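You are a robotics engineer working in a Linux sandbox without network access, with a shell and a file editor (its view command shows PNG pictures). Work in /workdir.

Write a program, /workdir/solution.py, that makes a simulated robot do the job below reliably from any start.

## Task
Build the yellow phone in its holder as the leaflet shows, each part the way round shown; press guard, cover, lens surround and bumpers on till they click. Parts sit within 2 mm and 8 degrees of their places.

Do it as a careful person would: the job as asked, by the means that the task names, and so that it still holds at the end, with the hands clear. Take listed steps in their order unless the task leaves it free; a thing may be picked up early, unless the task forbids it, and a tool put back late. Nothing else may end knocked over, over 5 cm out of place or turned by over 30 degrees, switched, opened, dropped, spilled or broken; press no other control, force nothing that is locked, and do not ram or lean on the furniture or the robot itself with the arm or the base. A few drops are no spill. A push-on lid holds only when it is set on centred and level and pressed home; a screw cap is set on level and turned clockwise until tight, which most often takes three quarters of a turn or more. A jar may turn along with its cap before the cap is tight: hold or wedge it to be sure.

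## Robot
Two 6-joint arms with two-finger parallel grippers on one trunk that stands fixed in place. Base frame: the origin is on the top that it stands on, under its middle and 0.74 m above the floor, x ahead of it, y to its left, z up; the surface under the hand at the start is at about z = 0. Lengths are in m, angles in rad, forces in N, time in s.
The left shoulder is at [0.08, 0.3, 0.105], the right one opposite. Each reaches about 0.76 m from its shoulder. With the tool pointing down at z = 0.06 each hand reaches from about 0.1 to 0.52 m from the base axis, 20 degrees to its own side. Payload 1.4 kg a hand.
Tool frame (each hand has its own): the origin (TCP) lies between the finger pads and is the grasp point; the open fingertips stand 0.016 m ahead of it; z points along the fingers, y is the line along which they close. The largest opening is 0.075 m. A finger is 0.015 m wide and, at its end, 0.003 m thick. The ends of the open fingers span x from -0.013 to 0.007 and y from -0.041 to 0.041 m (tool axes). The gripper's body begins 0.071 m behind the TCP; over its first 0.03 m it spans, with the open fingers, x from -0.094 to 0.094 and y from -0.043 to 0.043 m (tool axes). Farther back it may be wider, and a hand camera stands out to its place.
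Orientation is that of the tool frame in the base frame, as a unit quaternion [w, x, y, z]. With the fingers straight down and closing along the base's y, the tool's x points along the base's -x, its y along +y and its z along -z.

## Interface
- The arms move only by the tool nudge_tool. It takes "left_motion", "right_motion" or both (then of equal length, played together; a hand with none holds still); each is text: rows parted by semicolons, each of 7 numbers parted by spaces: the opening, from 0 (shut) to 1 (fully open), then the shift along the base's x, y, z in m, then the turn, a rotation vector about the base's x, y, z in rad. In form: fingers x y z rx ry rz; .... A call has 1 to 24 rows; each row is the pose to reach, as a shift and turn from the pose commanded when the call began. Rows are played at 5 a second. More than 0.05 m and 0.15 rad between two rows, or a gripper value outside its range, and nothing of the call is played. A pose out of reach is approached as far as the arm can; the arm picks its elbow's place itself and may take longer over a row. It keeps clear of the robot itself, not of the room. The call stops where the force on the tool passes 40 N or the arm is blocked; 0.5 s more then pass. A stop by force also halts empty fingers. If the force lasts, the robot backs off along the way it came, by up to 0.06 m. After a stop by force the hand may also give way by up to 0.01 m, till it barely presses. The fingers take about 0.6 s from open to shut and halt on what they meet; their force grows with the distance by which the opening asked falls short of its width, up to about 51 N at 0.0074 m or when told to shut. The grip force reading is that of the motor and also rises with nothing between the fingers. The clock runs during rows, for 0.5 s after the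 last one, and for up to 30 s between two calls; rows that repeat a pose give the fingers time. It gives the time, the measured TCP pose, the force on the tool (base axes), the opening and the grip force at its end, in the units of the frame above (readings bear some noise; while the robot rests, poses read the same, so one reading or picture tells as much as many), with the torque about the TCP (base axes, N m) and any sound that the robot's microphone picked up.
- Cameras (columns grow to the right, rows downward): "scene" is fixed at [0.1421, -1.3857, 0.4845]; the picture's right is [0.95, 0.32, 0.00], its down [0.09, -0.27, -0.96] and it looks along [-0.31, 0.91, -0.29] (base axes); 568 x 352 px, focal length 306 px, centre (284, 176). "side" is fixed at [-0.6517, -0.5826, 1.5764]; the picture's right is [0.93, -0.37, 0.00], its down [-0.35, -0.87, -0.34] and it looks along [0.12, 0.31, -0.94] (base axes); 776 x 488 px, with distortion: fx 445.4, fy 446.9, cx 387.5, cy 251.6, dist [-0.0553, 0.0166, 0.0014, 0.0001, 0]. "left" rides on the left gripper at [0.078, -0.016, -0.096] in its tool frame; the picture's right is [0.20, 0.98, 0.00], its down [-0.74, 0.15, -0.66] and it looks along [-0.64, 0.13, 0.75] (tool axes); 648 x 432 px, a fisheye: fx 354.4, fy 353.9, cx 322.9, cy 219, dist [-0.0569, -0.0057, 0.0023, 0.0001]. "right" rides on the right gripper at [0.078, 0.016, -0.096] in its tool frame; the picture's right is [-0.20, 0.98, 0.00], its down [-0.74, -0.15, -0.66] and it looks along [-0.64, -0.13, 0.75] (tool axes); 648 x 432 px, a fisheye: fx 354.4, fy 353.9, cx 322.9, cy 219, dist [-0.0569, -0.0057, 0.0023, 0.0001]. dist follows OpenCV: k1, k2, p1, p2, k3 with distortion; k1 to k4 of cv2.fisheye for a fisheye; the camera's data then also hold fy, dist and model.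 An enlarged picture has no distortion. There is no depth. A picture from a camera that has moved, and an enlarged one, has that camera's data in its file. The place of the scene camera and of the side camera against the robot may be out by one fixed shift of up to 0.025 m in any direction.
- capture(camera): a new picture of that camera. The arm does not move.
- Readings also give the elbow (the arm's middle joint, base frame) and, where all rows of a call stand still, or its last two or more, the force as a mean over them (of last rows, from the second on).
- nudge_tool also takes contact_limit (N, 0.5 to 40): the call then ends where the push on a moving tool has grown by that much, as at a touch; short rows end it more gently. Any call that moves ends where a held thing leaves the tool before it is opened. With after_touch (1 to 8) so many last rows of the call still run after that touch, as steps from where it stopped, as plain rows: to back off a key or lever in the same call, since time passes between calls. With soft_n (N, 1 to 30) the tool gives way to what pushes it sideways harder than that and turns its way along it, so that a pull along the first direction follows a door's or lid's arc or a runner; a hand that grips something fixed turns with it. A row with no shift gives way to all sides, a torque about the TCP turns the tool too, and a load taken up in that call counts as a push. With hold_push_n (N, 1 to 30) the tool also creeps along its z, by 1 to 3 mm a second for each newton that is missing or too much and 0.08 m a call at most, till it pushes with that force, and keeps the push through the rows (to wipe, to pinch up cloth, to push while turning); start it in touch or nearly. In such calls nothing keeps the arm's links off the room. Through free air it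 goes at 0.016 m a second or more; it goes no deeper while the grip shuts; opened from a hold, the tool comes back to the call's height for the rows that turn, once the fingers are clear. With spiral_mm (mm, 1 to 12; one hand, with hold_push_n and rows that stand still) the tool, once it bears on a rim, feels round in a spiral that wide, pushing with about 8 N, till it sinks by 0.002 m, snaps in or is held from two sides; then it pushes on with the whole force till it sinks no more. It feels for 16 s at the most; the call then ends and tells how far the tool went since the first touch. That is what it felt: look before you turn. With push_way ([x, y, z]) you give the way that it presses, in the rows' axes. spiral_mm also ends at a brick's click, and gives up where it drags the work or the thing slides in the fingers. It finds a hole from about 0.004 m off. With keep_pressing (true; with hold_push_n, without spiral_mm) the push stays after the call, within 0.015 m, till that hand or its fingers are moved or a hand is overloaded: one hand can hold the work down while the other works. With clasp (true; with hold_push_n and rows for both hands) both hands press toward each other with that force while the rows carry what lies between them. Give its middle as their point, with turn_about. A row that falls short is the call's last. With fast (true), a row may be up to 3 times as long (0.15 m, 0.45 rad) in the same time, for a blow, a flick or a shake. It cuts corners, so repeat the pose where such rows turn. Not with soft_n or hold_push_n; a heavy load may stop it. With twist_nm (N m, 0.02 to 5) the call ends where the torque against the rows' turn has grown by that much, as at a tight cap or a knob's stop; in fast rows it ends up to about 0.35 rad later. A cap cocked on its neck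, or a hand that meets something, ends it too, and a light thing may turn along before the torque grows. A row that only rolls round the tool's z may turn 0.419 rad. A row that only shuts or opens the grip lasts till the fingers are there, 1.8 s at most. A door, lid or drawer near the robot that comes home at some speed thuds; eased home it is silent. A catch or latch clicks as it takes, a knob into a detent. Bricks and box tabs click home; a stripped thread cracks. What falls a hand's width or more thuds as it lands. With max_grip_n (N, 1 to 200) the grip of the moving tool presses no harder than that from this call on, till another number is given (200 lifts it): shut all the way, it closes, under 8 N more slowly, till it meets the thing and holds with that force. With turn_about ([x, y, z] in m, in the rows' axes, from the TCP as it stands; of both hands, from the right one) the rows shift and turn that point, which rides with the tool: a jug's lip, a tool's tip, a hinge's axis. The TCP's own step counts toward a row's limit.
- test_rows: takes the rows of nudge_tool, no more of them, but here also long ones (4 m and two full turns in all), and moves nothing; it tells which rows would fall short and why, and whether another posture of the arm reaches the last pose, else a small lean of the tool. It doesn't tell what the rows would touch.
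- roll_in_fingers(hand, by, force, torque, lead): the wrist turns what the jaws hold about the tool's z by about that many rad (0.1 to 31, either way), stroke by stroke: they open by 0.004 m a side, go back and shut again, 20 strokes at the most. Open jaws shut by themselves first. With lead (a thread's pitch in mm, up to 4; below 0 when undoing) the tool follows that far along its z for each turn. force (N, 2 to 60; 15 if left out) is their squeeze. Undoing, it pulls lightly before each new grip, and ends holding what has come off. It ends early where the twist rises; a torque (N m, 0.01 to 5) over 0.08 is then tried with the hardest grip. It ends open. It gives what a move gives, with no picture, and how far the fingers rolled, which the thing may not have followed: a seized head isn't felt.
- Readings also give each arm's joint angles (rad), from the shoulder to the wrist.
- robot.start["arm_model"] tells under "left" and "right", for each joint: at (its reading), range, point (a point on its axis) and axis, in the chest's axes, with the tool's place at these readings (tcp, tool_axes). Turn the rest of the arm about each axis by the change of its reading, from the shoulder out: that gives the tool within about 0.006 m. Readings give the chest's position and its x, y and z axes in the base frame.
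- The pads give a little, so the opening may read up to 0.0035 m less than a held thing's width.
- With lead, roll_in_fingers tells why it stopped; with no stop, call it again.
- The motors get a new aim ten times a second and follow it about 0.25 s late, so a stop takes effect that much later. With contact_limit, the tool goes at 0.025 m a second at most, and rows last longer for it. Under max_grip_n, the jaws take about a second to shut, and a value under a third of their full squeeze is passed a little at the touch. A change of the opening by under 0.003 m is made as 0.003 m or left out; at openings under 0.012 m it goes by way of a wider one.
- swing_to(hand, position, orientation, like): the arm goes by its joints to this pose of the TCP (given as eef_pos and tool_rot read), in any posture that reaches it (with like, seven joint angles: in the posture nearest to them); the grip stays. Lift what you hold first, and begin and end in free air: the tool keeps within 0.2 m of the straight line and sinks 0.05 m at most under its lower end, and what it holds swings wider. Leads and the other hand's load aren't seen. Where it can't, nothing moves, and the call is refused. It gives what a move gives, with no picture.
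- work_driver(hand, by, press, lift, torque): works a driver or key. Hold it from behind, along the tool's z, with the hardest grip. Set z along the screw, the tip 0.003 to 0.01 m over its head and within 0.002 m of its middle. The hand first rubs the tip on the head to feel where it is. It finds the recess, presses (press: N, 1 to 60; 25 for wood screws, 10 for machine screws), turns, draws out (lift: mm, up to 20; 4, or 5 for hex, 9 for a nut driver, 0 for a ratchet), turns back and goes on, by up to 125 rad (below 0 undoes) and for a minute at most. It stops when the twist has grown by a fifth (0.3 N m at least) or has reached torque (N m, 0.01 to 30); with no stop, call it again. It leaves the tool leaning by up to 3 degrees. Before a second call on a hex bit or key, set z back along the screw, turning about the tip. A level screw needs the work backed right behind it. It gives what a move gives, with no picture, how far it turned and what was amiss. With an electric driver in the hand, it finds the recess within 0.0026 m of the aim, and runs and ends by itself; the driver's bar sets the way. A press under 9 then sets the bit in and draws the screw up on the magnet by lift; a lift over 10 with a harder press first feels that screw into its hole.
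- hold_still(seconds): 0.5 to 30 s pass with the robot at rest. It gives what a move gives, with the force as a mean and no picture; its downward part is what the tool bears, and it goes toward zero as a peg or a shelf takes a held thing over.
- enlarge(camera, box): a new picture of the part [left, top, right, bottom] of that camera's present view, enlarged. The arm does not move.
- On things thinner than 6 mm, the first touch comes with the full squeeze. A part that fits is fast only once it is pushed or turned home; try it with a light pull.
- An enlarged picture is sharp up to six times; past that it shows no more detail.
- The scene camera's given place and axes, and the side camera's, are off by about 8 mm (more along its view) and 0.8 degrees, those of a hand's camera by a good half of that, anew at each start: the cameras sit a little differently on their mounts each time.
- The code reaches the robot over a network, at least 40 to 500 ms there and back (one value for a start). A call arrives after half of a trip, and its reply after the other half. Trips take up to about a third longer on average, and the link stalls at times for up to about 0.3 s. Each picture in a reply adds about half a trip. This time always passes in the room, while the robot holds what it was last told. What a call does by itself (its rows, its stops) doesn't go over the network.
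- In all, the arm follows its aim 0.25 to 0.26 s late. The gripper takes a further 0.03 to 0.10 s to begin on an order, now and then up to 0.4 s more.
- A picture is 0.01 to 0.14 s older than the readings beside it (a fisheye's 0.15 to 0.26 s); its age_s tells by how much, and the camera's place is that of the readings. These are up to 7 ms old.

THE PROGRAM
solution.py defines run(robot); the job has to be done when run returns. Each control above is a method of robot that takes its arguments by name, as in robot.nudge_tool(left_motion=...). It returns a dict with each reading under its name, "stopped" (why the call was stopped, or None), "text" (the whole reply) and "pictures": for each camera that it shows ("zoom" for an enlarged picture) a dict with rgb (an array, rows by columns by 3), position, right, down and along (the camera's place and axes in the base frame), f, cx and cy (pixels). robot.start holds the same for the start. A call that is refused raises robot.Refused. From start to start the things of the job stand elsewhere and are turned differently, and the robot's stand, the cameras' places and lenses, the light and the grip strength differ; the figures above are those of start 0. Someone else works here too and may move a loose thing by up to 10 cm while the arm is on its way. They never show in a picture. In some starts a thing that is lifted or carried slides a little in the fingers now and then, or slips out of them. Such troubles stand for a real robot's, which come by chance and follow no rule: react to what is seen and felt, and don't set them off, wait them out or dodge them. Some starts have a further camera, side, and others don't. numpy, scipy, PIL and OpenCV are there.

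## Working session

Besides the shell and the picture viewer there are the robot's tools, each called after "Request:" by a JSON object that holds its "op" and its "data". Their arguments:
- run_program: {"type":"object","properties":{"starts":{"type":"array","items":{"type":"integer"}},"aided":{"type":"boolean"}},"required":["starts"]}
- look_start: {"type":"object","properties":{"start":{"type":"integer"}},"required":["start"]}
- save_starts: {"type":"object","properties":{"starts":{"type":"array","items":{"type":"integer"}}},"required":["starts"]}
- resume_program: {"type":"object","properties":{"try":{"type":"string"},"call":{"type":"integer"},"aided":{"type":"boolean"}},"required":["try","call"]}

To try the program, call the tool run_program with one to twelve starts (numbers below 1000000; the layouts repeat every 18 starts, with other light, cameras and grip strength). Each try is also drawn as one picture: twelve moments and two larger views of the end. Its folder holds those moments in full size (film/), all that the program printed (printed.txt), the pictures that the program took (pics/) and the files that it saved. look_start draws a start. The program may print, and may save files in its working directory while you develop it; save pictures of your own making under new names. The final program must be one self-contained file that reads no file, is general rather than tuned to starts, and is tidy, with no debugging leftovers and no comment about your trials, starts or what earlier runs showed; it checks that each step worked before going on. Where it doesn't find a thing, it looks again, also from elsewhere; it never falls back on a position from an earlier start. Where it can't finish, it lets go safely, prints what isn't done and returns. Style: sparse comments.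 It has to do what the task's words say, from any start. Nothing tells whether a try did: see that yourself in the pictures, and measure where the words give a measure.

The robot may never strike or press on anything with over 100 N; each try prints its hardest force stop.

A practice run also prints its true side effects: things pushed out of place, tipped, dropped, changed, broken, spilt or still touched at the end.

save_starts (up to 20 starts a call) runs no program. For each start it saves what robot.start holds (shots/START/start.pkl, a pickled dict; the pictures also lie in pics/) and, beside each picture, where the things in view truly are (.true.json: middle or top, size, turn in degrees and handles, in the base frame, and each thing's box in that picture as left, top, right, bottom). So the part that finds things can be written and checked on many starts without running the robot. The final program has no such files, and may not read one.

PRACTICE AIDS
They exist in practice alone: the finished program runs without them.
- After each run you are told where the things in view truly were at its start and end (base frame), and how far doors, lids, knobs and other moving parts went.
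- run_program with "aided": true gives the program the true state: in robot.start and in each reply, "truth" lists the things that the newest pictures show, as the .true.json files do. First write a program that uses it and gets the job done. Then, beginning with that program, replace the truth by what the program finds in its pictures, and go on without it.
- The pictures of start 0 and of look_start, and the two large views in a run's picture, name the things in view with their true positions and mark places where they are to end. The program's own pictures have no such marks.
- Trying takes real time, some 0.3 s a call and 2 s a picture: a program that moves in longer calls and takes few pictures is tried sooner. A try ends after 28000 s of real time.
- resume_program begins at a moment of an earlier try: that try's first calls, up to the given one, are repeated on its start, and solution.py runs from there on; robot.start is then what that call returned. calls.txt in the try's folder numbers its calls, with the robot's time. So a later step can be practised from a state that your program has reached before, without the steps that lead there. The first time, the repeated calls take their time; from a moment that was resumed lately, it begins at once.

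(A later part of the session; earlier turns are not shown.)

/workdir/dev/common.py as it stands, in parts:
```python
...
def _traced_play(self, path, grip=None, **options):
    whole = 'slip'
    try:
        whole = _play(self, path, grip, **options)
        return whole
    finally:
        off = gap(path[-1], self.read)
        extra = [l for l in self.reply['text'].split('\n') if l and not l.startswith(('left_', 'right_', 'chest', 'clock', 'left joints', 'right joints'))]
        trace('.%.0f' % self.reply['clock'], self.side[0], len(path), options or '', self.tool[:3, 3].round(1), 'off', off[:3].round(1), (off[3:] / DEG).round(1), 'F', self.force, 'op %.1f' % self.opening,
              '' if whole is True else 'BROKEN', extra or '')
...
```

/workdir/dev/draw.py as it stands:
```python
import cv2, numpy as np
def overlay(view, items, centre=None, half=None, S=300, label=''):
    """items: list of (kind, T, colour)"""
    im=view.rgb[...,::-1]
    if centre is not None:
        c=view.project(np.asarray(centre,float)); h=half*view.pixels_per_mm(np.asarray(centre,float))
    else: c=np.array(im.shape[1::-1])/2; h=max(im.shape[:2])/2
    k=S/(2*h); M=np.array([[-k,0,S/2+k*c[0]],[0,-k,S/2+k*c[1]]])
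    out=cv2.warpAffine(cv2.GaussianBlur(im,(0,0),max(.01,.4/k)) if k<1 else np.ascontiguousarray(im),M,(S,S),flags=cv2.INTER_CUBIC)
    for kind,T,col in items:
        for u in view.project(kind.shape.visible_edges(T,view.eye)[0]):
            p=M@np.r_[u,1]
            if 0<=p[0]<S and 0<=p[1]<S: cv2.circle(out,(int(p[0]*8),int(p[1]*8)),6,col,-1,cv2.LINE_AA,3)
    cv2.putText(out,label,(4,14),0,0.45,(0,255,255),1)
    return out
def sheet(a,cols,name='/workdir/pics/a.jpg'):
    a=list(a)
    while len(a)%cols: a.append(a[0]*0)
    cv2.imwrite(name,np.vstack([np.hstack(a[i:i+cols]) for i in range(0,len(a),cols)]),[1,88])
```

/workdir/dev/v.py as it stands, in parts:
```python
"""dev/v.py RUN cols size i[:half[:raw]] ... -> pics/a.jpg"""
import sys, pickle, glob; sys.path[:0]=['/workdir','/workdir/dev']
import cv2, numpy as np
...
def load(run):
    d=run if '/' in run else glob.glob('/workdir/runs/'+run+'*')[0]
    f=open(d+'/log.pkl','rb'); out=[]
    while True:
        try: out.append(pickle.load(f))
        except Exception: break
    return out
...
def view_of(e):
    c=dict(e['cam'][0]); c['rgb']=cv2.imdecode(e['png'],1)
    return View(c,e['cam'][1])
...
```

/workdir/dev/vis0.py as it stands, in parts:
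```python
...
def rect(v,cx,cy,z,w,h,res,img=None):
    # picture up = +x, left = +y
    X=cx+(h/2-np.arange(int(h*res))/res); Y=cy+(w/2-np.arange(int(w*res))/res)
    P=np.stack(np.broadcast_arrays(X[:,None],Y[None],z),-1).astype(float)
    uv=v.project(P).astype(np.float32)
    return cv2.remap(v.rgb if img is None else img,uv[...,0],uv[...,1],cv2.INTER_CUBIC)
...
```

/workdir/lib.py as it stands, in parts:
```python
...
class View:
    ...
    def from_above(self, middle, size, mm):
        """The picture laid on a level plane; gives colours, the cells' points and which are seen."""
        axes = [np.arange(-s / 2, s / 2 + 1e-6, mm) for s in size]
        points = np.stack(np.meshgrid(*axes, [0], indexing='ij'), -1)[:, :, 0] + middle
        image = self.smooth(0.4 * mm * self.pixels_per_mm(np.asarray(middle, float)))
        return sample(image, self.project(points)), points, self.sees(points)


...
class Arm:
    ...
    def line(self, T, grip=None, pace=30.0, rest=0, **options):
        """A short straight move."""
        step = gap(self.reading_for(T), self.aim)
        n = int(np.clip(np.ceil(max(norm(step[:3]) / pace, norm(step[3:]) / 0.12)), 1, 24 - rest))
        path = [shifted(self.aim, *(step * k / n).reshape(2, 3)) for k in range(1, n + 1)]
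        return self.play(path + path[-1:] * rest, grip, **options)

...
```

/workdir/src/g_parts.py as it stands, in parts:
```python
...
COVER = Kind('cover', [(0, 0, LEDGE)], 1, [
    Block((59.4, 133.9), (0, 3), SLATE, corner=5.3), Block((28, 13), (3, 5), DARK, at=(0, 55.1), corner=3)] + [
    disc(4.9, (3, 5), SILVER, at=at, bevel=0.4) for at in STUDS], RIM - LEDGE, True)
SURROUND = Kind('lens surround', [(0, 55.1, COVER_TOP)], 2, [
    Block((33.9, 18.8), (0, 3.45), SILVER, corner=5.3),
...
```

```bash
cd /workdir && sed -i 's/"clock", .left joints., .right joints.//' dev/common.py && sed -i "s/'right joints'))/'right joints', 'stops so far'))/" dev/common.py && sed -n 1132,1215p runs/018_start1/trace.txt | sed "s/\['stops so far.*//" | cut -c1-180; python3 dev/v.py 018_start1 4 330 145:30 146:30 150:30 151:30 152:30 153:30 154:30 155:30
```

```text
.1393 r 16  [ 1.2 54.4 27.6] off [-0.6  0.7 -3.5] [ 0.1 -0.   0.2] F [0.7 2.9 1. ] op 17.1  
.1394 r 2 {'max_grip_n': 200} [ 1.  54.4 27.1] off [-0.3  0.7 -3.1] [0.1 0.2 0.1] F [ 0.7 -0.3  0.1] op 21.3  
.1395 r 2  [ 1.2 54.5 27. ] off [-0.5  0.6 -2.9] [0.2 0.1 0.1] F [0.8 1.  0.3] op 21.3  
.1396 r 6  [ 1.7 53.7 40.6] off [-0.6  0.9  0.4] [ 0.2 -0.1  0.1] F [-0.7 -0.5 -0.3] op 21.3  
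  rig 1.00 124 [-0.05  0.17 -0.16] [-0.02  0.01  0.09] sd [0.21 0.06 0.38]
  left lens surround [ 1.2 54.2 27.4] t3 y-0 w827 sh0.09 su0.99 [ 1.17 -0.77  0.96] [ 3.09 -0.06 -0.01]
  [pic 151 left]
.1398 r 2  [ 0.7 54.5 43.8] off [-0.7  0.6 -1.7] [ 0.2  0.3 -0. ] F [2.4 3.  0.2] op 13.3  
.1399 r 2  [ 1.2 53.7 38.1] off [-1.2  1.4 -0.8] [0.4 0.2 0.1] F [ 0.8 -0.6  1. ] op 13.3  
  rig 1.00 122 [-1.09 -0.9  -0.05] [-0.26 -0.04  0.22] sd [0.26 0.09 0.75]
.1403 r 16  [ 1.7 53.7 30.9] off [-1.7  1.4  1.4] [0.5 0.2 0.1] F [0.8 0.8 0.5] op 13.3  
.1407 r 16  [ 0.1 54.4 32.3] off [-0.1  0.7 -0.2] [-0.1 -0.1 -0. ] F [-1.3  0.2 -0.1] op 13.3  
.1410 r 16  [-0.1 54.3 32.7] off [ 0.1  0.8 -0.5] [ 0.1 -0.1  0.1] F [1.  0.9 0.6] op 13.3  
.1414 r 16  [-0.  55.  32.9] off [ 0.   0.1 -0.7] [ 0.  -0.   0.1] F [1.1 0.7 0.4] op 13.3  
.1416 r 6  [-0.1 55.1 27.1] off [ 0.1  0.  -3.9] [ 0.1 -0.   0.1] F [0.9 1.2 2.1] op 13.3  
.1418 r 4  [-0.5 55.4 26.4] off [  0.5  -0.2 -11.4] [-0.4 -0.  -0.1] F [1.7 1.7 5.1] op 13.3  
.1419 r 4  [-0.6 55.3 25.6] off [  0.6  -0.2 -17.8] [-1.1  0.2 -0.1] F [1.7 0.2 6.9] op 13.3  
.1420 r 4  [-0.9 55.5 24.9] off [  0.9  -0.3 -24.3] [-1.5  0.   0. ] F [ 0.9  0.5 10.7] op 13.3  
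.1422 r 4  [-1.4 55.8 24.3] off [  1.3  -0.5 -30.8] [-1.9 -0.3 -0. ] F [ 0.2  0.2 11.6] op 13.3  
.1423 r 4  [-1.4 56.1 23.6] off [  1.2  -0.8 -37.3] [-2.4 -0.3 -0.1] F [ 1.9 -0.7 15.2] op 13.3  
.1424 r 4  [-1.6 56.1 23. ] off [  1.4  -0.8 -43.9] [-2.8 -0.2 -0.1] F [ 1.7 -1.8 15.1] op 12.9  
.1426 r 4  [-1.8 56.  22.4] off [  1.7  -0.7 -50.4] [-3.2 -0.4 -0.1] F [ 2.4 -2.1 17.6] op 12.9  
.1428 r 8  [-0.8 54.9 32. ] off [ 0.7  0.2 -8.2] [-1.1 -0.  -0.1] F [-2.  -3.  -1.5] op 13.3  
  rig 0.52 54 [ 0.06 -0.67 -0.04] [-0.    0.   -0.07] sd [0.94 0.06 0.97]
  pressed 0 high 3.81 [-0.72 -0.85] False
  [pic 152 pressed]
.1433 r 21  [ 0.2 56.1 25.1] off [-0.3 -1.  -1.2] [-0.4  0.   0.1] F [-0.5 -0.4  0. ] op 13.3  
.1434 r 2  [-0.3 56.4 24.7] off [ 0.2 -1.3 -1.8] [-0.4 -0.   0.1] F [-2.  -3.6  0. ] op 13.3  
.1435 r 4  [-0.2 57.  24.6] off [ 0.2 -1.9 -9.8] [-0.6  0.1  0.1] F [2.8 3.6 4.1] op 13.3  
.1437 r 4  [-1.  57.1 24.3] off [  1.   -1.9 -16.6] [-1.2  0.  -0. ] F [3.2 3.9 7.9] op 13.3  
.1438 r 4  [-0.8 56.9 23.8] off [  0.7  -1.8 -23.3] [-1.6 -0.   0.1] F [ 3.1  0.8 10.2] op 13.3  
.1440 r 4  [-1.  57.1 23.1] off [  0.9  -1.9 -29.7] [-2.1 -0.1  0. ] F [ 3.8  1.5 12.4] op 13.3  
.1441 r 4  [-1.  57.1 22.6] off [  0.9  -1.9 -36.3] [-2.4 -0.2 -0.1] F [ 2.5  0.2 13.7] op 13.3  
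.1442 r 4  [-1.2 57.4 22.2] off [  1.1  -2.1 -43.1] [-2.8 -0.1 -0. ] F [ 2.9 -0.4 16.5] op 13.6  
.1444 r 4  [-1.4 57.4 21.6] off [  1.2  -2.1 -49.7] [-3.3 -0.  -0. ] F [ 3.3 -0.6 17.9] op 13.6  
.1446 r 8  [-0.2 55.8 28.7] off [ 0.2 -0.7 -4.9] [-0.9 -0.  -0.1] F [-0.8 -0.7  0.6] op 13.3  
  rig 0.89 86 [ 0.9  -0.15  1.12] [-0.04 -0.05 -0.01] sd [0.23 0.06 0.53]
  pressed 4 high 1.67 [0.66 0.6 ] False
  [pic 153 pressed]
.1451 r 21  [-0.2 56.5 26.1] off [ 0.2 -1.5 -2.1] [-0.3  0.1  0.1] F [-1.9 -4.1 -0.6] op 13.3  
.1452 r 2  [ 0.6 56.4 26.2] off [-0.6 -1.4 -3.3] [-0.4  0.2  0.1] F [0.3 1.  1. ] op 13.3  
.1453 r 4  [ 1.  56.5 25.6] off [ -1.1  -1.4 -10.8] [-0.7  0.2  0.2] F [1.2 1.7 5.2] op 13.3  
.1455 r 4  [ 0.3 57.  25.2] off [ -0.4  -1.9 -17.6] [-1.4  0.5  0.1] F [1.1 1.3 8. ] op 13.3  
.1456 r 4  [-0.  57.4 24.7] off [ -0.   -2.2 -24.2] [-1.5  0.3  0.1] F [ 2.5  1.9 10.1] op 13.3  
.1458 r 4  [-0.2 57.1 24.1] off [  0.1  -2.  -30.8] [-2.2  0.4  0.1] F [ 0.8  0.6 11.7] op 13.3  
.1459 r 4  [-0.3 57.1 23.6] off [  0.2  -1.9 -37.4] [-2.6  0.5  0.1] F [ 0.4 -0.6 14.3] op 13.3  
.1460 r 4  [-0.7 57.1 23.2] off [  0.6  -1.9 -44.1] [-2.9  0.4  0. ] F [ 1.9 -0.3 17.3] op 13.6  
.1462 r 4  [-0.7 57.2 22.9] off [  0.6  -1.9 -51. ] [-3.2  0.3  0. ] F [ 1.5 -1.7 17.7] op 13.6  
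.1464 r 8  [-0.4 54.7 28.3] off [ 0.3  0.5 -4.4] [-0.6 -0.1  0. ] F [-1.  -0.9 -1.2] op 13.3  
  rig 0.98 94 [ 1.    0.06 -0.6 ] [ 0.05  0.05 -0.12] sd [0.23 0.06 0.54]
  pressed 6 high -0.42 [ 0.62 -0.39] False
  [pic 154 pressed]
.1466 r 5  [-0.1 54.  43.5] off [0.7 0.5 0.3] [ 0.  -0.2 -0. ] F [1.6 1.7 0.4] op 13.3  
!!! the lens surround did not go home
.1466 r 2  [ 0.5 52.3 82.8] off [-0.6  1.4 -2.9] [-0.2  0.2  0.1] F [-2.3 -3.9 -2.1] op 13.3  
.1470 r 16  [  -8.9 -477.4  150.7] off [-0.7  1.9 -0.7] [ 0.1 -0.   0.2] F [ 3.  -1.7  0.6] op 74.5  
.1473 l 12  [-0.8 55.2 83. ] off [ 0.8 -0.1 -1.5] [0.4 0.2 0.1] F [-2.2  1.9 -0.4] op 74.5  
.1474 l 2  [-0.9 55.  83. ] off [ 0.9  0.1 -1.5] [0.5 0.1 0. ] F [-0.4  0.5 -0.1] op 74.5  
  rig 1.00 175 [ 0.07 -0.27  0.11] [-0.01  0.04 -0.04] sd [0.34 0.28 0.54]
  inspect lens surround [ 0.3 51.4 27.1] t8 y-0 w820 sh0.09 su0.99
  [pic 155 inspect]
.1477 l 11  [-0.4 53.7 82. ] off [ 0.4  1.4 -0.6] [ 0.  -0.2  0.3] F [ 2.8 -2.2  0.2] op 74.5  
.1478 l 2  [-0.2 53.9 81.8] off [ 0.2  1.2 -0.3] [ 0.  -0.1  0.2] F [1.  0.2 0.5] op 74.5  
  rig 1.00 152 [-0.25 -0.66  0.14] [ 0.04  0.01 -0.21] sd [0.28 0.52 0.54]
  inspect lens surround [ 0.6 52.  26.3] t7 y-0 w683 sh0.01 su1.00
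  [pic 156 inspect]
.1484 l 22  [-0.7 54.9 82.4] off [ 0.7  0.2 -1. ] [-0.1 -0.  -0.3] F [-0.4  0.   0.8] op 74.5  
.1485 l 2  [-0.7 54.9 82.4] off [ 0.7  0.2 -1.1] [-0.1 -0.1 -0.3] F [-0.9  0.6  0.2] op 74.5  
  rig 1.00 211 [ 0.62 -0.31 -0.79] [-0.03 -0.03  0.14] sd [0.39 0.27 0.26]
  inspect lens surround [-0.2 51.  26.5] t7 y-0 w694 sh0.18 su0.99
  [pic 157 inspect]
===== lens surround left relay cost 1.1 hold [ 2.22 -0.    0.83] tilts 0.2701647786695389 7.402832249076312 33.9 43.9 [-102.  -50.    9.]
.1488 l 5  [-0.9 48.6 45.3] off [ 0.6  0.3 -1.8] [-0.1 -0.2  0.3] F [-1.4  1.7 -0.5] op 43.7  
.1489 l 2  [-1.  48.4 45.3] off [ 0.7  0.6 -1.8] [-0.  -0.2  0.3] F [-1.1  0.   0.2] op 43.7  
  rig 1.00 112 [-0.11 -0.62 -0.66] [-0.03 -0.05 -0.06] sd [0.18 0.16 0.24]
  track lens surround [ 0.2 50.9 26.7] t7 y-0 w594 sh-0.06 su0.97 [ 0.37 -0.04  0.25] [-0.19  0.09 -0.05]
  [pic 158 track]
.1493 l 16  [ 0.5 48.7 34.2] off [-0.4  0.2  0.1] [-0.   0.1  0.2] F [-1.   0.6  0.2] op 43.7  
  rig 1.00 100 [0.48 0.84 0.11] [-0.01 -0.01  0.05] sd [0.07 0.11 0.22]
  track lens surround [ 0.2 50.9 26.9] t7 y-0 w339 sh-0.30 su0.86 [-0.03  0.01  0.15] [ 0.15  0.03 -0.09]
  [pic 159 track]
!!! the lens surround is not as it was
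.1494 l 2 {'max_grip_n': 200} [ 1.  49.5 34.4] off [-0.4  0.2  0.1] [0.  0.1 0.2] F [ 0.  -0.1  0.3] op 47.6  
.1496 l 2  [ 0.3 50.1 39.8] off [ 0.7 -0.6  2.1] [-0.3 -0.3 -0. ] F [-0.5  0.7 -1.2] op 47.6  
```

View /workdir/pics/a.jpg

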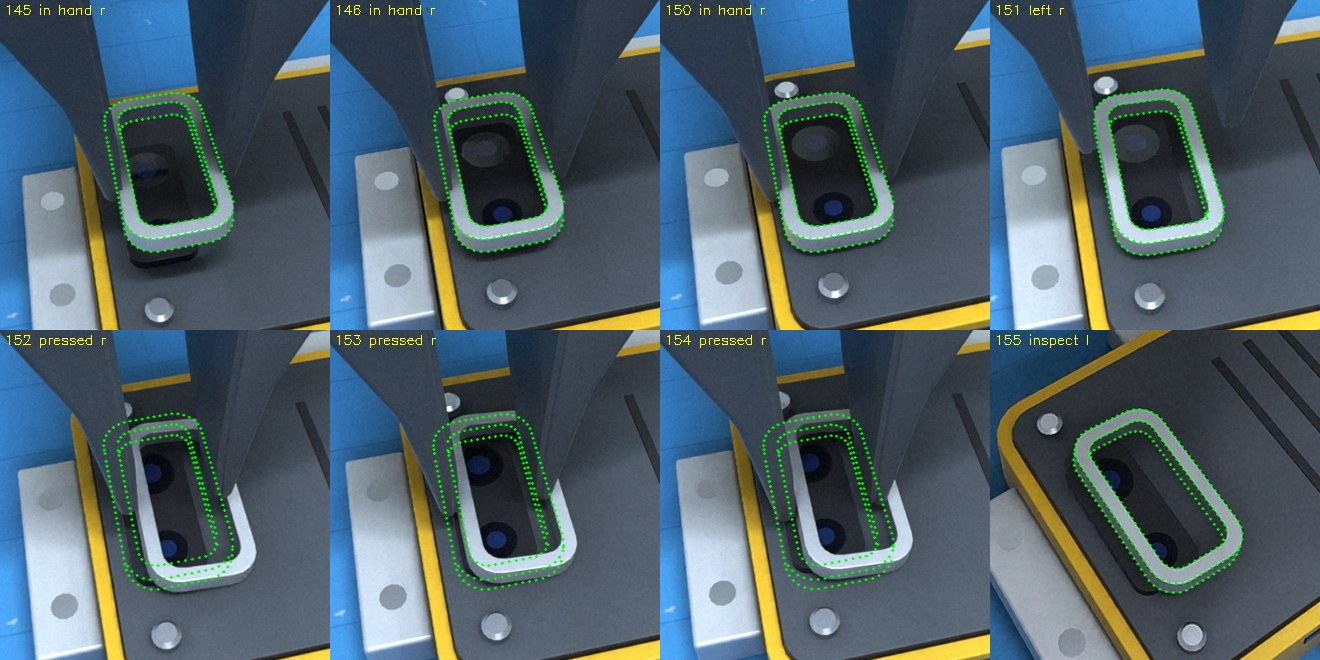

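```bash
cd /workdir && grep -n -E 'pic 1(3[0-9]|4[01]) ' runs/018_start1/trace.txt | tr '\n' ' '; cat > dev/rect.py <<'EOF'
"""dev/rect.py RUN cx cy half gain i:z ... rectified views with 1mm ticks"""
import sys; sys.path[:0]=['/workdir','/workdir/dev']
from v import *
L=load(sys.argv[1]); cx,cy,half,gain=map(float,sys.argv[2:6]); ims=[]
for a in sys.argv[6:]:
    i,z=a.split(':'); v=view_of(L[int(i)]); mm=2*half/600
    c,P,_=v.from_above(np.array([cx,cy,float(z)]),(2*half,2*half),mm)
    im=np.ascontiguousarray(np.clip(c[::-1,::-1,::-1]*gain,0,255).astype(np.uint8))
    for t in range(int(-half),int(half)+1):
        for ax in (0,1):
            val=round((cx,cy)[ax])+t; p=int(round(((cx,cy)[ax]+half-val)/mm)); n=12 if val%5==0 else 5
            if ax==0:
                cv2.line(im,(0,p),(n,p),(0,255,255))
                if val%5==0: cv2.putText(im,str(val),(14,p+4),0,0.4,(0,255,255))
            else:
                cv2.line(im,(p,0),(p,n),(0,255,255))
                if val%5==0: cv2.putText(im,str(val),(p-8,24),0,0.4,(0,255,255))
    cv2.putText(im,a,(40,590),0,0.6,(0,255,255))
    ims.append(im)
sheet(ims,min(len(ims),2))
EOF
python3 dev/rect.py 018_start1 0 56 30 2.2 139:26.7 139:24.7 155:26.7 157:26.7
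```

```text
960:  [pic 130 inspect] 966:  [pic 131 track] 971:  [pic 132 track] 978:  [pic 133 track] 990:  [pic 134 in hand] 998:  [pic 135 in hand] 1006:  [pic 136 in hand] 1014:  [pic 137 in hand] 1021:  [pic 138 in hand] 1031:  [pic 139 left] 1048:  [pic 140 pressed] 1056:  [pic 141 inspect] 
```

View /workdir/pics/a.jpg

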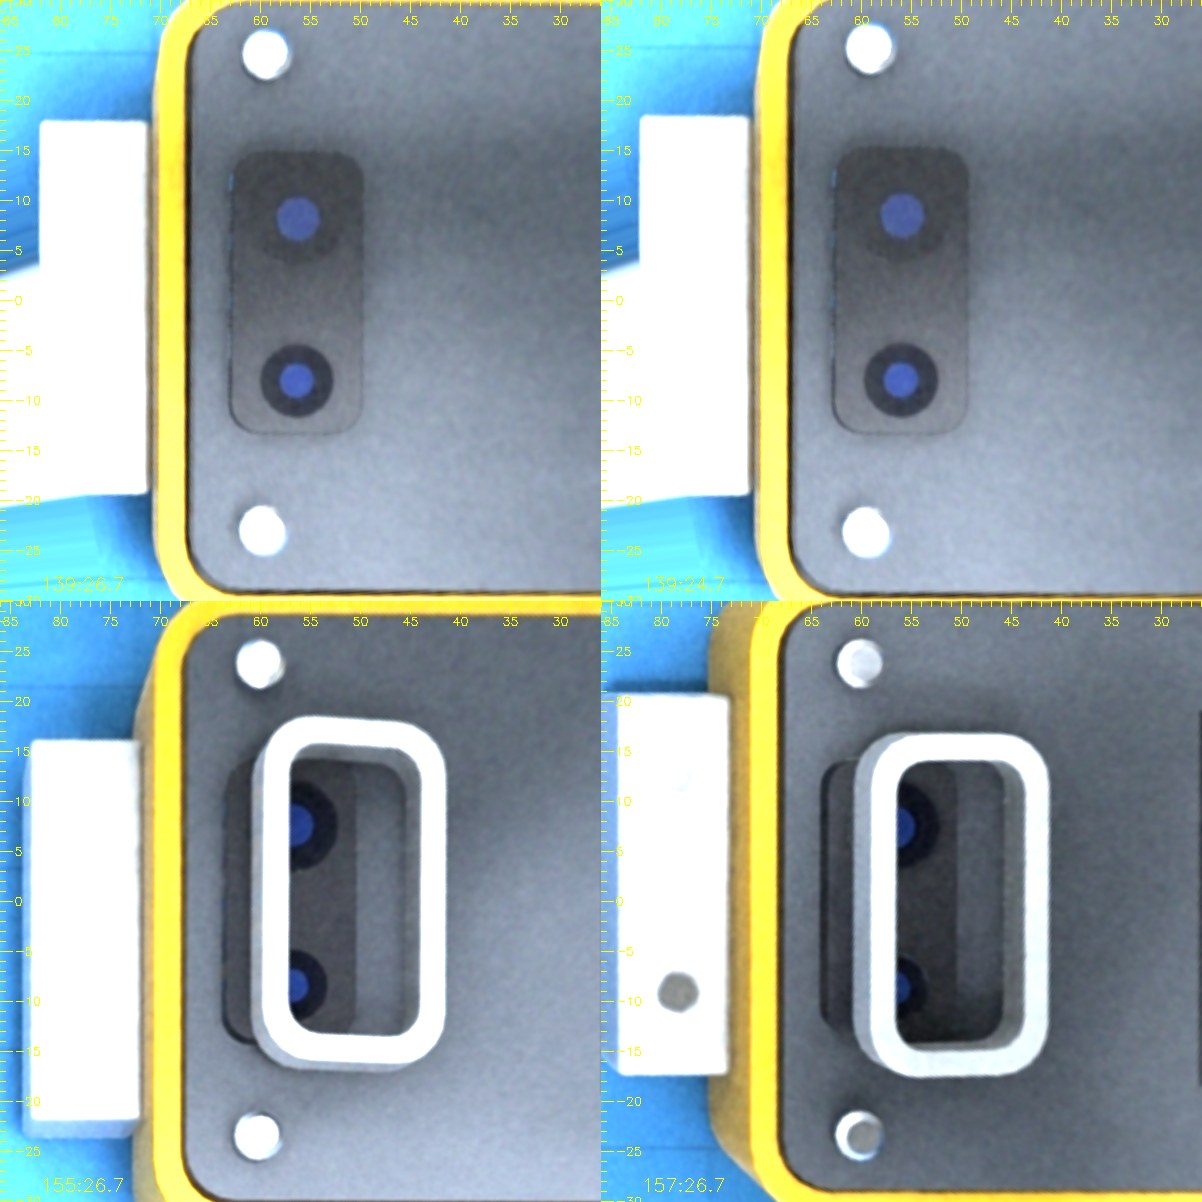

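```bash
cd /workdir && sed -i 's/at=(0, 55.1), corner=3)/at=(0, 56.95), corner=3)/; s/\[(0, 55.1, COVER_TOP)\]/[(0, 56.95, COVER_TOP)]/' src/g_parts.py; grep -n BROKEN runs/018_start*/trace.txt | cut -c1-330; sed -n 310,342p runs/018_start1/trace.txt | sed "s/\['stops so far.*//" | cut -c1-150;  sed -n 388,420p runs/018_start1/trace.txt | sed "s/\['stops so far.*//" | cut -c1-150
```

```text
runs/018_start1/trace.txt:932:.1089 r 2 {'max_grip_n': 200} [ 1.9 -6.  25. ] off [-2.2 -4.5 -4.2] [-0.8  0.4  0.2] F [0.  0.7 0.5] op 67.5 BROKEN ['stops so far: 1, the hardest at 40 N', 'stopped in row 1 (right hand): the force on the tool passed its limit at 40 N (the readings are from after the stop); the commanded pose is no
  [pic 45 pressed]
.350 l 5  [ 7.  56.2 34.7] off [ 0.6 -1.3  2.2] [-0.5 -0.3  0. ] F [ 0.1  0.6 -0.3] op 0.0  
.351 l 2 {'max_grip_n': 200} [ 7.  56.  34.7] off [ 0.6 -1.1  2.2] [-0.5 -0.3  0. ] F [-0.1 -0.2 -1.1] op 0.0  
.352 l 1  [ 6.5 57.  39.2] off [ 0.5 -1.   2.7] [-0.3 -0.3 -0. ] F [ 0.5 -0.2 -1. ] op 0.0  
.354 l 9  [-38.5 158.7  67.2] off [-1.4  1.3 -0.3] [0.2 0.3 0.2] F [ 2.  -0.7  0.4] op 74.9  
.355 l 2  [-38.6 158.7  67.1] off [-1.3  1.3 -0.3] [0.2 0.1 0.2] F [ 0.9 -0.9  1. ] op 74.9  
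  rig 0.89 338 [-0.1  -0.3   0.27] [-0.1  -0.   -0.07] sd [0.13 0.17 0.15]
  inspect earpiece [-39.8 160.3  11.7] t0 y21 w488 sh0.79 su0.93
  [pic 46 inspect]
===== earpiece left final cost 4.7 hold [0.   0.   4.15] tilts 0.025918680174982 0.014627270001369652 10.0 20.0 [-22.21  56.95  13.3 ]
.358 l 6  [-39.3 160.8  43.2] off [-0.5 -0.5 -1.3] [ 0.  -0.1 -0.3] F [-0.1  0.2  0.4] op 19.6  
.359 l 3  [-38.9 160.8  32.5] off [-1.  -0.5 -1.4] [ 0.1  0.1 -0.3] F [-0.8  0.6  0.9] op 19.6  
  rig 0.85 276 [0.27 0.67 0.37] [-0.13  0.03  0.12] sd [0.07 0.08 0.12]
  track earpiece [-39.9 160.3  11.7] t0 y21 w341 sh0.68 su0.83 [-0.03  0.01 -0.  ] [ 0.   -0.    0.45]
  [pic 47 track]
.363 l 16  [-40.2 161.2  23.3] off [ 0.3 -0.9  0.3] [ 0.1 -0.2 -0.1] F [ 0.  -0.5 -0.3] op 19.6  
  rig 0.83 241 [ 0.17 -0.33 -0.26] [-0.01 -0.02 -0.05] sd [0.06 0.07 0.12]
  track earpiece [-39.9 160.3  11.7] t0 y22 w266 sh0.49 su0.77 [-0.   -0.02 -0.  ] [0.   0.   0.27]
  [pic 48 track]
.365 l 4  [-39.7 160.7  13.4] off [-0.2 -0.4 -0.4] [-0.2 -0.1 -0.1] F [-1.4  0.7  0. ] op 19.6  
.368 l 16  [-40.2 160.5  12.9] off [ 0.3 -0.2  0.1] [-0.1 -0.2  0. ] F [ 0.7 -0.5 -0.8] op 19.6  
  rig 0.81 211 [0.09 0.24 0.05] [0.   0.01 0.05] sd [0.05 0.07 0.12]
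  track earpiece [-39.9 160.1  11.7] t0 y20 w119 sh-0.13 su0.73 [-0.01 -0.22 -0.  ] [-0.   0.  -1.4]
  [pic 49 track]
!!! the earpiece is not as it was
.370 l 2 {'max_grip_n': 200} [-40.1 160.7  13. ] off [ 0.4 -0.2  0.1] [-0.1 -0.2  0. ] F [0.9 0.  0.2] op 23.4  
.372 l 5  [-40.7 162.   41. ] off [ 0.6 -1.2  0.9] [-0.2 -0.3 -0.1] F [ 0.   0.6 -1.7] op 23.4  
.373 l 6  [-39.6 161.1  66.5] off [-0.2 -0.8  0.2] [ 0.  -0.1  0.3] F [ 0.3  0.5 -0.3] op 74.5  
.374 l 2  [-39.5 161.1  66.4] off [-0.3 -0.7  0.3] [ 0.  -0.1  0.4] F [ 0.2  0.8 -0.2] op 74.5  
  rig 0.89 335 [-0.   -0.57  0.18] [-0.15  0.02 -0.04] sd [0.12 0.16 0.15]
  inspect earpiece [-39.8 160.3  11.7] t0 y21 w474 sh0.78 su0.92
  [pic 50 inspect]
===== earpiece left final cost 4.7 hold [ 0.   -0.    4.15] tilts 0.016463694172216492 0.009007594608277714 10.0 20.0 [-22.21  56.95  13.3 ]
===== earpiece left final cost 4.7 hold [0.   0.   4.15] tilts 0.019322487044433956 0.013108414700297999 10.0 20.0 [-22.21  56.95  13.3 ]
.414 l 6  [-40.1 160.2  42.5] off [ 0.2  0.1 -0.5] [-0.3 -0.2 -0.3] F [ 0.  -0.1  0.1] op 19.9  
.415 l 3  [-39.9 159.9  32.6] off [ 0.   0.4 -1.5] [-0.   0.1 -0.2] F [-1.4  1.5  0.1] op 19.9  
  rig 0.85 276 [0.24 0.99 0.18] [-0.14  0.12  0.19] sd [0.07 0.08 0.12]
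  track earpiece [-39.9 160.3  11.7] t0 y21 w326 sh0.65 su0.82 [-0.02  0.02 -0.  ] [ 0.   -0.    0.43]
  [pic 59 track]
.419 l 16  [-40.  160.6  23.7] off [ 0.1 -0.3 -0.1] [ 0.  -0.2  0.1] F [-0.1 -0.6 -0.3] op 19.9  
  rig 0.83 246 [ 0.14 -0.18 -0.38] [-0.02 -0.03 -0.06] sd [0.06 0.07 0.12]
  track earpiece [-39.8 160.1  11.7] t0 y21 w215 sh0.45 su0.70 [ 0.06 -0.16 -0.  ] [ 0.   0.  -0.3]
  [pic 60 track]
.421 l 4  [-39.4 159.8  14.7] off [-0.4  0.4 -1.6] [ 0.2  0.  -0. ] F [0.1 0.4 0.5] op 19.9  
.425 l 16  [-39.  160.4  13.1] off [-0.8 -0.2  0. ] [ 0.1 -0.1 -0.1] F [-0.4 -0.3  0.8] op 19.9  
.428 l 16  [-40.5 160.4  12.5] off [ 0.7 -0.3  0.5] [-0.1 -0.3 -0.1] F [ 1.  -0.4 -0.8] op 19.9  
.432 l 16  [-40.  160.3  12.9] off [ 0.2 -0.1  0.1] [-0.  -0.2 -0.1] F [-0.4 -1.1  0.6] op 19.9  
  rig 0.82 220 [-0.16 -0.64  0.43] [-0.03 -0.05 -0.11] sd [0.05 0.07 0.11]
  track earpiece [-39.9 160.1  11.7] t0 y20 w135 sh-0.07 su0.73 [-0.08 -0.02 -0.  ] [-0.    0.   -0.99]
  [pic 61 track]
  miss [0.34 0.39 0.29]
.434 l 2 {'max_grip_n': 200} [-37.4 158.3  16. ] off [-2.6  1.2 -2.4] [-0.2  0.5 -0.1] F [ 0.5 -0.1  0.5] op 0.0  
.435 l 2  [-37.5 158.3  15.9] off [-2.5  1.2 -2.3] [-0.2  0.5 -0.1] F [ 1.  -0.3  0.6] op 0.0  
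  held 0.0 10.0
!!! the fingers did not get hold of the earpiece
.436 l 2 {'max_grip_n': 200} [-37.5 158.3  15.9] off [-2.5  1.2 -2.3] [-0.2  0.5 -0.1] F [ 0.  -0.2  2. ] op 0.0  
.437 l 5  [-38.3 159.2  40.5] off [ 0.6 -0.9  1.4] [-0.3 -0.4 -0. ] F [ 0.1  0.3 -0.3] op 0.0  
.439 l 6  [-40.4 160.5  66.2] off [ 0.5 -0.4  0.6] [-0.3  0.2  0.2] F [-0.3 -0.6  0.4] op 74.9  
.440 l 2  [-40.4 160.4  66.1] off [ 0.5 -0.3  0.7] [-0.3  0.2  0.3] F [-1.5  0.2 -0.5] op 74.9  
  rig 0.89 341 [-0.14 -0.36  0.27] [-0.14  0.03 -0.01] sd [0.12 0.16 0.15]
  inspect earpiece [-42.7 158.6  11.7] t0 y28 w500 sh0.79 su0.95
  [pic 62 inspect]
===== earpiece left final cost 4.7 hold [0.   0.   4.15] tilts 0.020572129184245114 0.007411016349351485 10.0 20.0 [-22.21  56.95  13.3 ]
.442 l 5  [-42.7 157.9  42.8] off [-0.1  0.7 -0.8] [-0.1  0.  -0.1] F [ 2.8 -1.6 -0.3] op 20.3  
.444 l 3  [-42.8 158.   31.9] off [ 0.1  0.5 -0.8] [-0.1  0.1 -0.1] F [-0.6  0.4  0.2] op 20.3  
  rig 0.84 263 [0.21 0.42 0.14] [-0.16 -0.02  0.13] sd [0.07 0.08 0.12]
```

```bash
cd /workdir && python3 dev/v.py 018_start1 4 330 46:20 47:20 48:20 49:20 61:20 61:20:r 62:20 65:20; sed -n 420,482p runs/018_start1/trace.txt | sed "s/\['stops so far.*//" | grep -v '^  rig' | cut -c1-150 
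```

```text
  track earpiece [-42.7 158.5  11.7] t0 y29 w272 sh0.71 su0.71 [ 0.03 -0.08 -0.  ] [ 0.   -0.    0.73]
  [pic 63 track]
.448 l 16  [-42.4 158.5  23.8] off [-0.3  0.  -0.2] [ 0.1  0.1 -0.1] F [ 0.1  0.  -0.6] op 20.3  
  track earpiece [-42.7 158.5  11.7] t0 y29 w194 sh0.42 su0.66 [ 0.02 -0.02 -0.  ] [ 0.   -0.    0.04]
  [pic 64 track]
.449 l 4  [-41.7 157.7  14.4] off [-1.   0.8 -1.3] [ 0.2  0.2 -0. ] F [-0.1  0.3 -0.1] op 20.3  
.453 l 16  [-43.  158.9  12.9] off [ 0.3 -0.4  0.1] [-0.1 -0.1  0.1] F [0.2 0.  0.7] op 20.3  
.457 l 16  [-43.5 158.7  12.8] off [ 0.8 -0.2  0.2] [-0.1 -0.2 -0.1] F [ 0.8 -0.1 -0.1] op 20.3  
.460 l 16  [-42.8 158.5  12.7] off [ 0.1 -0.   0.4] [-0.  -0.1  0.1] F [ 0.6  0.2 -0.4] op 20.3  
  track earpiece [-42.8 158.4  11.7] t0 y27 w134 sh-0.09 su0.74 [-0.07 -0.11 -0.  ] [-0.    0.01 -1.49]
  [pic 65 track]
  miss [-0.2  -0.62 -0.14]
.462 l 2 {'max_grip_n': 200} [-42.3 158.9  12.9] off [ 0.1 -0.1  0.4] [-0.1 -0.1  0.1] F [-0.9  0.2  0. ] op 8.8  
.463 l 2  [-42.3 158.9  12.9] off [ 0.1 -0.1  0.4] [-0.1 -0.1  0.1] F [ 0.3  0.5 -1.1] op 8.8  
  held 8.8 10.0
.464 l 2  [-42.5 159.9  19.8] off [ 0.2 -0.9  1.1] [-0.1 -0.2 -0.1] F [ 0.9 -1.  -0.2] op 8.8  
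.465 l 2  [-43.  160.1  40.5] off [ 0.6 -0.3  1.5] [0.  0.1 0.1] F [-0.3  0.8 -1.2] op 8.8  
.466 l 5  [-23.2  57.7  42. ] off [ 0.9 -0.5  0.1] [ 0.3  0.3 -0. ] F [-1.   1.6 -1.5] op 8.8  
.468 l 3  [-22.1  56.2  32.3] off [-0.1  1.  -1.8] [ 0.4  0.3 -0. ] F [-0.3 -0.8 -0.6] op 8.8  
  slide earpiece [-21.3  56.7  30.9] t3 y-0 w122 sh-0.18 su0.86 [-0.01  0.25 -0.08] [ 3.5  -0.09 -0.22]
  in hand earpiece [-21.2  56.7  30.9] t3 y-0 w127 sh-0.18 su0.87 [ 0.01  0.02 -0.01] [-0.02  0.04  0.15]
  [pic 66 in hand]
  miss [-0.99  0.11 -1.61] [-3.12  0.41  0.18]
.472 l 16  [-21.6  57.4  24.4] off [-0.6 -0.2  0.2] [-0.1  0.3  0.1] F [0.5 0.2 0.3] op 8.8  
.476 l 16  [-22.7  57.4  24. ] off [ 0.5 -0.2  0.6] [-0.2  0.3  0.1] F [-1.2  1.2 -1.7] op 8.8  
.479 l 16  [-21.6  57.5  24.6] off [-0.6 -0.3 -0.1] [0.2 0.  0. ] F [-0.2  0.8 -0.1] op 8.8  
.483 l 16  [-22.   57.3  24.8] off [-0.2 -0.2 -0.3] [ 0.1 -0.   0.1] F [ 0.1 -0.6 -0.4] op 8.8  
  in hand earpiece [-22.2  56.8  23.2] t0 y-0 w43 sh-0.31 su0.68 [-0.1   0.07 -0.02] [-0.01  0.01  0.12]
  [pic 67 in hand]
  miss [0.03 0.14 0.07] [ 0.14 -0.01  0.1 ]
  drop 6.465809354644495 mouth 3.8999999999999986
.484 l 2 {'max_grip_n': 200} [-22.4  57.1  24.4] off [-0.1 -0.1 -0.2] [ 0.1 -0.   0.1] F [ 0.1 -0.5 -0.1] op 12.9  
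.485 l 2  [-22.3  57.1  24.4] off [-0.2 -0.1 -0.2] [ 0.1 -0.   0.1] F [-0.1  0.  -0.8] op 12.9  
.487 l 5  [-22.6  57.8  37.1] off [ 0.4 -0.6  1.2] [-0.3 -0.3  0. ] F [ 0.1  0.9 -0.2] op 12.9  
  left earpiece [-22.3  57.7  16.2] t3 y-0 w245 sh0.32 su0.94 [-0.18  0.79  0.1 ] [ 0.92  2.87 -0.52]
  [pic 68 left]
.489 l 3  [-22.5  55.8  27.6] off [ 0.3 -0.   0.3] [ 0.2 -0.1  0.2] F [-0.4  1.4  0.2] op 0.0  
.493 l 16  [-22.3  55.4  22.3] off [ 0.1  0.4 -0.4] [ 0.2 -0.   0.1] F [ 0.  -0.1  0.3] op 0.0  
.494 l 6  [-21.2  54.8  18.5] off [-1.   1.  -4.6] [0.5 0.2 0.1] F [0.2 0.3 4. ] op 0.0  
  pressed 0 high -0.25 [ 0.4  -1.49] False
  [pic 69 pressed]
.496 l 5  [-22.4  54.9  33.3] off [ 0.5 -0.6  1.3] [-0.2 -0.4 -0.1] F [-0.7 -1.4 -0.5] op 0.0  
.497 l 2 {'max_grip_n': 200} [-22.3  54.8  33.5] off [ 0.5 -0.5  1.1] [-0.3 -0.4 -0. ] F [-0.3 -0.5  0.4] op 0.0  
.498 l 2  [-23.3  55.3  40.9] off [ 1.  -0.5  1.1] [-0.1 -0.1  0. ] F [-0.3 -0.4 -0.1] op 0.0  
.501 l 13  [ 12.6 247.3  66.7] off [-0.4 -0.3  0.4] [-0.1 -0.1  0.3] F [-1.3  0.3  0.4] op 74.5  
.502 l 2  [ 12.7 247.4  66.7] off [-0.6 -0.4  0.4] [-0.2 -0.1  0.3] F [ 0.1  0.4 -0.7] op 74.5  
  inspect selfie camera [ 12.4 247.   11.6] t3 y34 w360 sh0.64 su0.86
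  [pic 70 inspect]
.506 l 11  [ 12.8 247.2  66.6] off [-0.7 -0.2  0.4] [-0.1 -0.2  0.3] F [1.7 0.5 1.4] op 74.5  
.507 l 2  [ 12.7 247.   66.6] off [-0.6 -0.   0.4] [-0.1 -0.2  0.5] F [ 1.2 -0.3  0.7] op 74.5  
  inspect selfie camera [ 12.1 247.3  12. ] t0 y34 w346 sh0.65 su0.85
  [pic 71 inspect]
===== selfie camera left final cost 3.4 hold [-2.01  0.    4.26] tilts 0.024234019376535798 0.1078590561020576 10.0 20.0 [22.27 56.95 13.3 ]
```

View /workdir/pics/a.jpg

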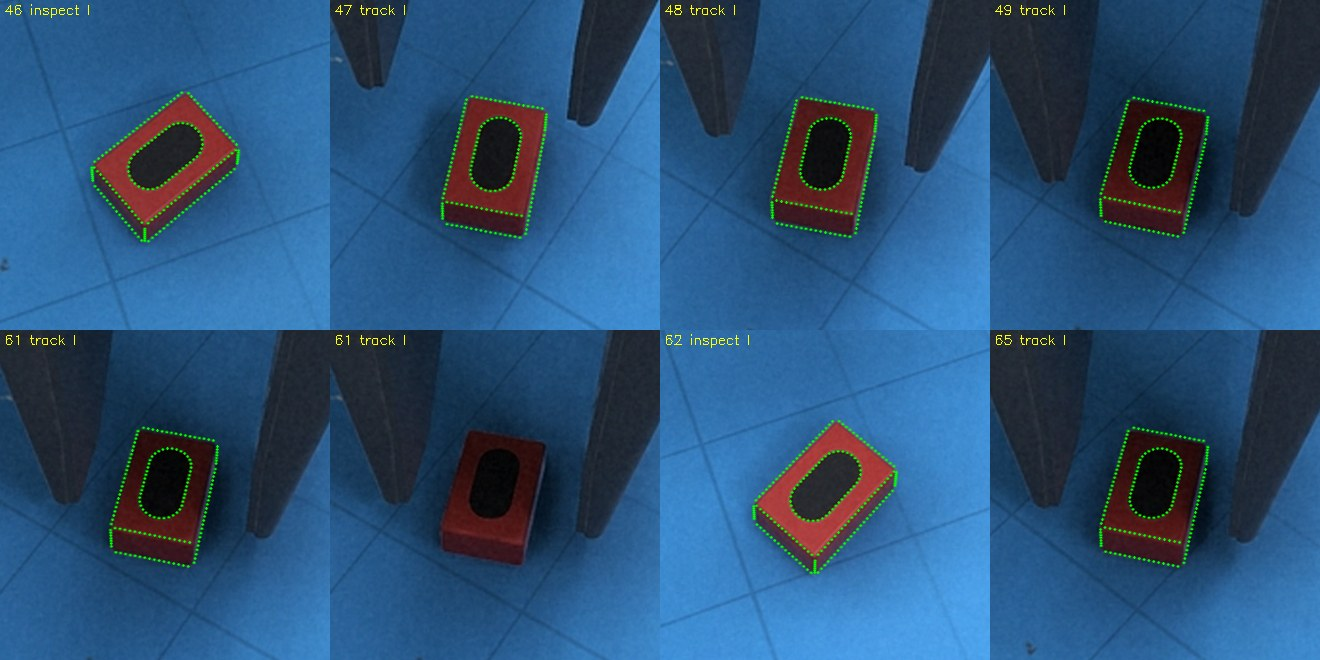

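```bash
cd /workdir && sed -n 853,960p runs/018_start1/trace.txt | sed "s/\['stops so far[^']*'\]\?//" | grep -v '^  rig' | grep -v '^\.[0-9]* r 16' | cut -c1-170 
```

```text
===== battery right final cost 1.8 hold [-0.   -0.    4.61] tilts 0.028787856630600572 0.02200782784666444 60.0 70.0 [  0.   -10.55  13.3 ]
.955 r 3  [ 134.7 -146.8   42.2] off [ 0.4 -1.  -0.3] [-0.1  0.2 -0.3] F [-0.1  0.2  1.1] op 70.0  
.956 r 3  [ 134.8 -147.    33.4] off [ 0.3 -0.9 -2.1] [-0.2  0.4 -0.2] F [-0.7  0.4  0.9] op 70.0  
  track battery [ 135.1 -147.8   12.6] t0 y-166 w3456 sh0.62 su0.93 [ 0.01 -0.03 -0.01] [ 0.02 -0.02 -0.  ]
  [pic 119 track]
  track battery [ 135.1 -147.8   12.6] t0 y-166 w3496 sh0.63 su0.94 [ 0.    0.02 -0.01] [ 0.02 -0.01  0.03]
  [pic 120 track]
.962 r 5  [ 135.  -148.1   18.6] off [ 0.2  0.3 -5.1] [0.2 0.1 0.4] F [0.6 0.2 1.8] op 70.0  
  track battery [ 135.1 -147.8   12.6] t0 y-166 w3394 sh0.62 su0.93 [ 0.01  0.02 -0.01] [0.02 0.01 0.02]
  [pic 121 track]
  miss [ 0.7   0.79 -0.09]
.979 r 2 {'max_grip_n': 200} [ 135.5 -148.2   13.5] off [-0.1 -0.2 -0.2] [-0.   0.2  0.2] F [ 0.4  0.6 -0.8] op 58.8  
.980 r 2  [ 135.5 -148.2   13.5] off [-0.1 -0.2 -0.2] [-0.   0.2  0.2] F [ 0.9  0.1 -0.1] op 58.8  
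  held 58.8 60.0
.981 r 3  [ 135.6 -149.3   18.1] off [-0.1  1.1  3.5] [ 0.1 -0.4 -0.1] F [-3.8 -2.  -1.5] op 58.8  
.982 r 2  [ 134.4 -148.8   36.8] off [ 1.2 -0.4  5.2] [ 0.  -0.2 -0.1] F [ 0.5 -0.2 -1.5] op 58.8  
.988 r 24  [  7.3 -17.8  39.7] off [0.7 1.4 2.5] [ 0.5 -0.4  0.3] F [ 1.6  2.9 -0.6] op 58.8  
.988 r 1  [ -1.1 -11.2  39.8] off [0.9 0.7 2.5] [ 0.9 -0.4  0.3] F [1.4 2.8 0.3] op 58.8  
.990 r 3  [ -1.1 -10.4  30.6] off [ 0.8 -0.1 -1.6] [ 0.3 -0.3  0.3] F [ 0.6 -0.6  0. ] op 58.8  
  slide battery [ 0.3 -9.9 28.9] t0 y-0 w954 sh0.03 su0.86 [-0.31 -0.02 -0.11] [-0.05  0.06  0.02]
  in hand battery [ 0.4 -9.9 28.9] t0 y-0 w1034 sh0.03 su0.89 [-0.25  0.02  0.02] [-0.07  0.01 -0.03]
  [pic 122 in hand]
  miss [-0.36 -0.62 -0.95] [ 0.35 -0.29  0.37]
  in hand battery [ 0.5 -8.2 24.3] t1 y0 w1151 sh0.15 su0.77 [-0.25  0.04 -0.05] [-0.03 -0.21 -0.01]
  [pic 123 in hand]
  miss [-0.47 -2.4  -2.64] [-0.85  0.11 -0.  ]
  in hand battery [ 0.8 -8.  24.5] t1 y0 w1074 sh0.11 su0.84 [-0.25  0.1  -0.09] [-0.02 -0.38 -0.01]
  [pic 124 in hand]
  miss [-0.77 -2.56 -2.81] [-0.52  0.14 -0.26]
  in hand battery [ 0.9 -8.1 24.5] t1 y0 w1155 sh0.14 su0.84 [-0.23  0.08 -0.15] [-0.04 -0.67 -0.01]
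  [pic 125 in hand]
  miss [-0.95 -2.47 -2.79] [-0.57  0.06 -0.15]
  in hand battery [ 1.  -8.1 24.5] t0 y0 w1037 sh0.10 su0.85 [-0.28  0.07 -0.21] [-0.02 -1.03 -0.02]
  [pic 126 in hand]
  miss [-1.   -2.44 -2.83] [-0.48  0.14 -0.06]
  in hand battery [ 1.3 -8.1 24.2] t1 y0 w814 sh0.14 su0.62 [-0.07  0.02 -0.05] [ 0.11 -0.47 -0.02]
  [pic 127 in hand]
  miss [-1.32 -2.54 -2.49] [-0.74  0.91 -0.02]
  drop 2.878911266107348 mouth 3.8999999999999986
.1088 r 8  [ 0.3 -8.6 23.7] off [-0.6 -1.9 -2.8] [-0.5 -0.  -0.1] F [-2.9 -0.7 18.2] op 58.8  
.1089 r 2 {'max_grip_n': 200} [ 1.9 -6.  25. ] off [-2.2 -4.5 -4.2] [-0.8  0.4  0.2] F [0.  0.7 0.5] op 67.5 BROKEN , 'stopped in row 1 (right hand): the force on the too
.1090 r 2  [ 1.1 -7.  24. ] off [0.9 1.  1.1] [ 0.2 -0.1 -0.1] F [ 0.4 -0.3  1.6] op 62.6  
.1092 r 5  [ -2.  -13.2  30.2] off [3.1 6.2 8.3] [ 1.4 -0.6 -0. ] F [-0.1  2.2 -1. ] op 62.6  
  left battery [-0.6 -7.3 17.7] t3 y1 w1111 sh0.23 su0.65 [-0.84  3.22  0.57] [-0.67  3.23  0.69]
  [pic 128 left]
.1094 r 1  [ -4.4 -18.2  34.4] off [3.1 5.3 8.1] [ 1.2 -0.6 -0.4] F [ 0.5  1.3 -0.7] op 62.6  
.1095 r 3  [ -2.7 -16.6  36.8] off [2.6 6.1 5.5] [ 1.  -1.  -0.5] F [ 0.1 -1.3 -0.9] op 0.0  
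.1096 r 3  [ -2.  -15.4  27.3] off [1.9 4.9 2.8] [ 0.6 -0.8 -0.5] F [-0.7 -1.1  0.3] op 0.0  
.1113 r 5  [ 0.4 -9.3 20.6] off [-0.5 -1.3 -4.8] [-0.4 -0.   0. ] F [-1.2 -0.7  2.7] op 0.0  
  pressed 0 high -0.14 [0.02 1.35] False
  [pic 129 pressed]
.1115 r 5  [ -0.  -10.   33.3] off [-0.   0.7  3.6] [ 0.5 -0.2  0.1] F [ 0.3  0.5 -0.5] op 0.0  
.1116 r 2 {'max_grip_n': 200} [-0.1 -9.8 33.2] off [0.1 0.5 3.7] [ 0.5 -0.2  0.1] F [-0.7  0.1 -0.4] op 0.0  
.1116 r 1  [  0.3 -10.8  39.3] off [-0.5  1.1  2.9] [ 0.5 -0.2  0.1] F [-1.8 -3.1 -1.6] op 0.0  
.1117 r 2  [  0.6 -10.7  76.9] off [-0.2  0.2  3.2] [ 0.2 -0.1 -0.1] F [-0.6 -1.6 -1.3] op 0.0  
.1123 r 24  [  40.1 -432.1  137.9] off [-0.7 -0.2  0.3] [ 0.2 -0.2 -0.4] F [ 2.8 -0.1  1.5] op 74.9  
.1124 r 5  [  -8.  -476.4  151.2] off [-1.6  0.6 -1.2] [ 0.4  0.1 -0.2] F [ 0.5 -0.8  0.4] op 74.9  
.1127 l 11  [101.6   6.5  73.6] off [ 0.1  0.7 -1.1] [ 0.  -0.2 -0.4] F [-1.1  1.  -0.7] op 74.9  
.1128 l 2  [101.2   6.   73.7] off [ 0.5  1.2 -1.2] [ 0.2 -0.2 -0.2] F [-0.5  0.5 -0.7] op 74.9  
  inspect cover [109.7   0.3  18.7] t0 y-0 w7210 sh0.76 su0.71
  [pic 130 inspect]
```

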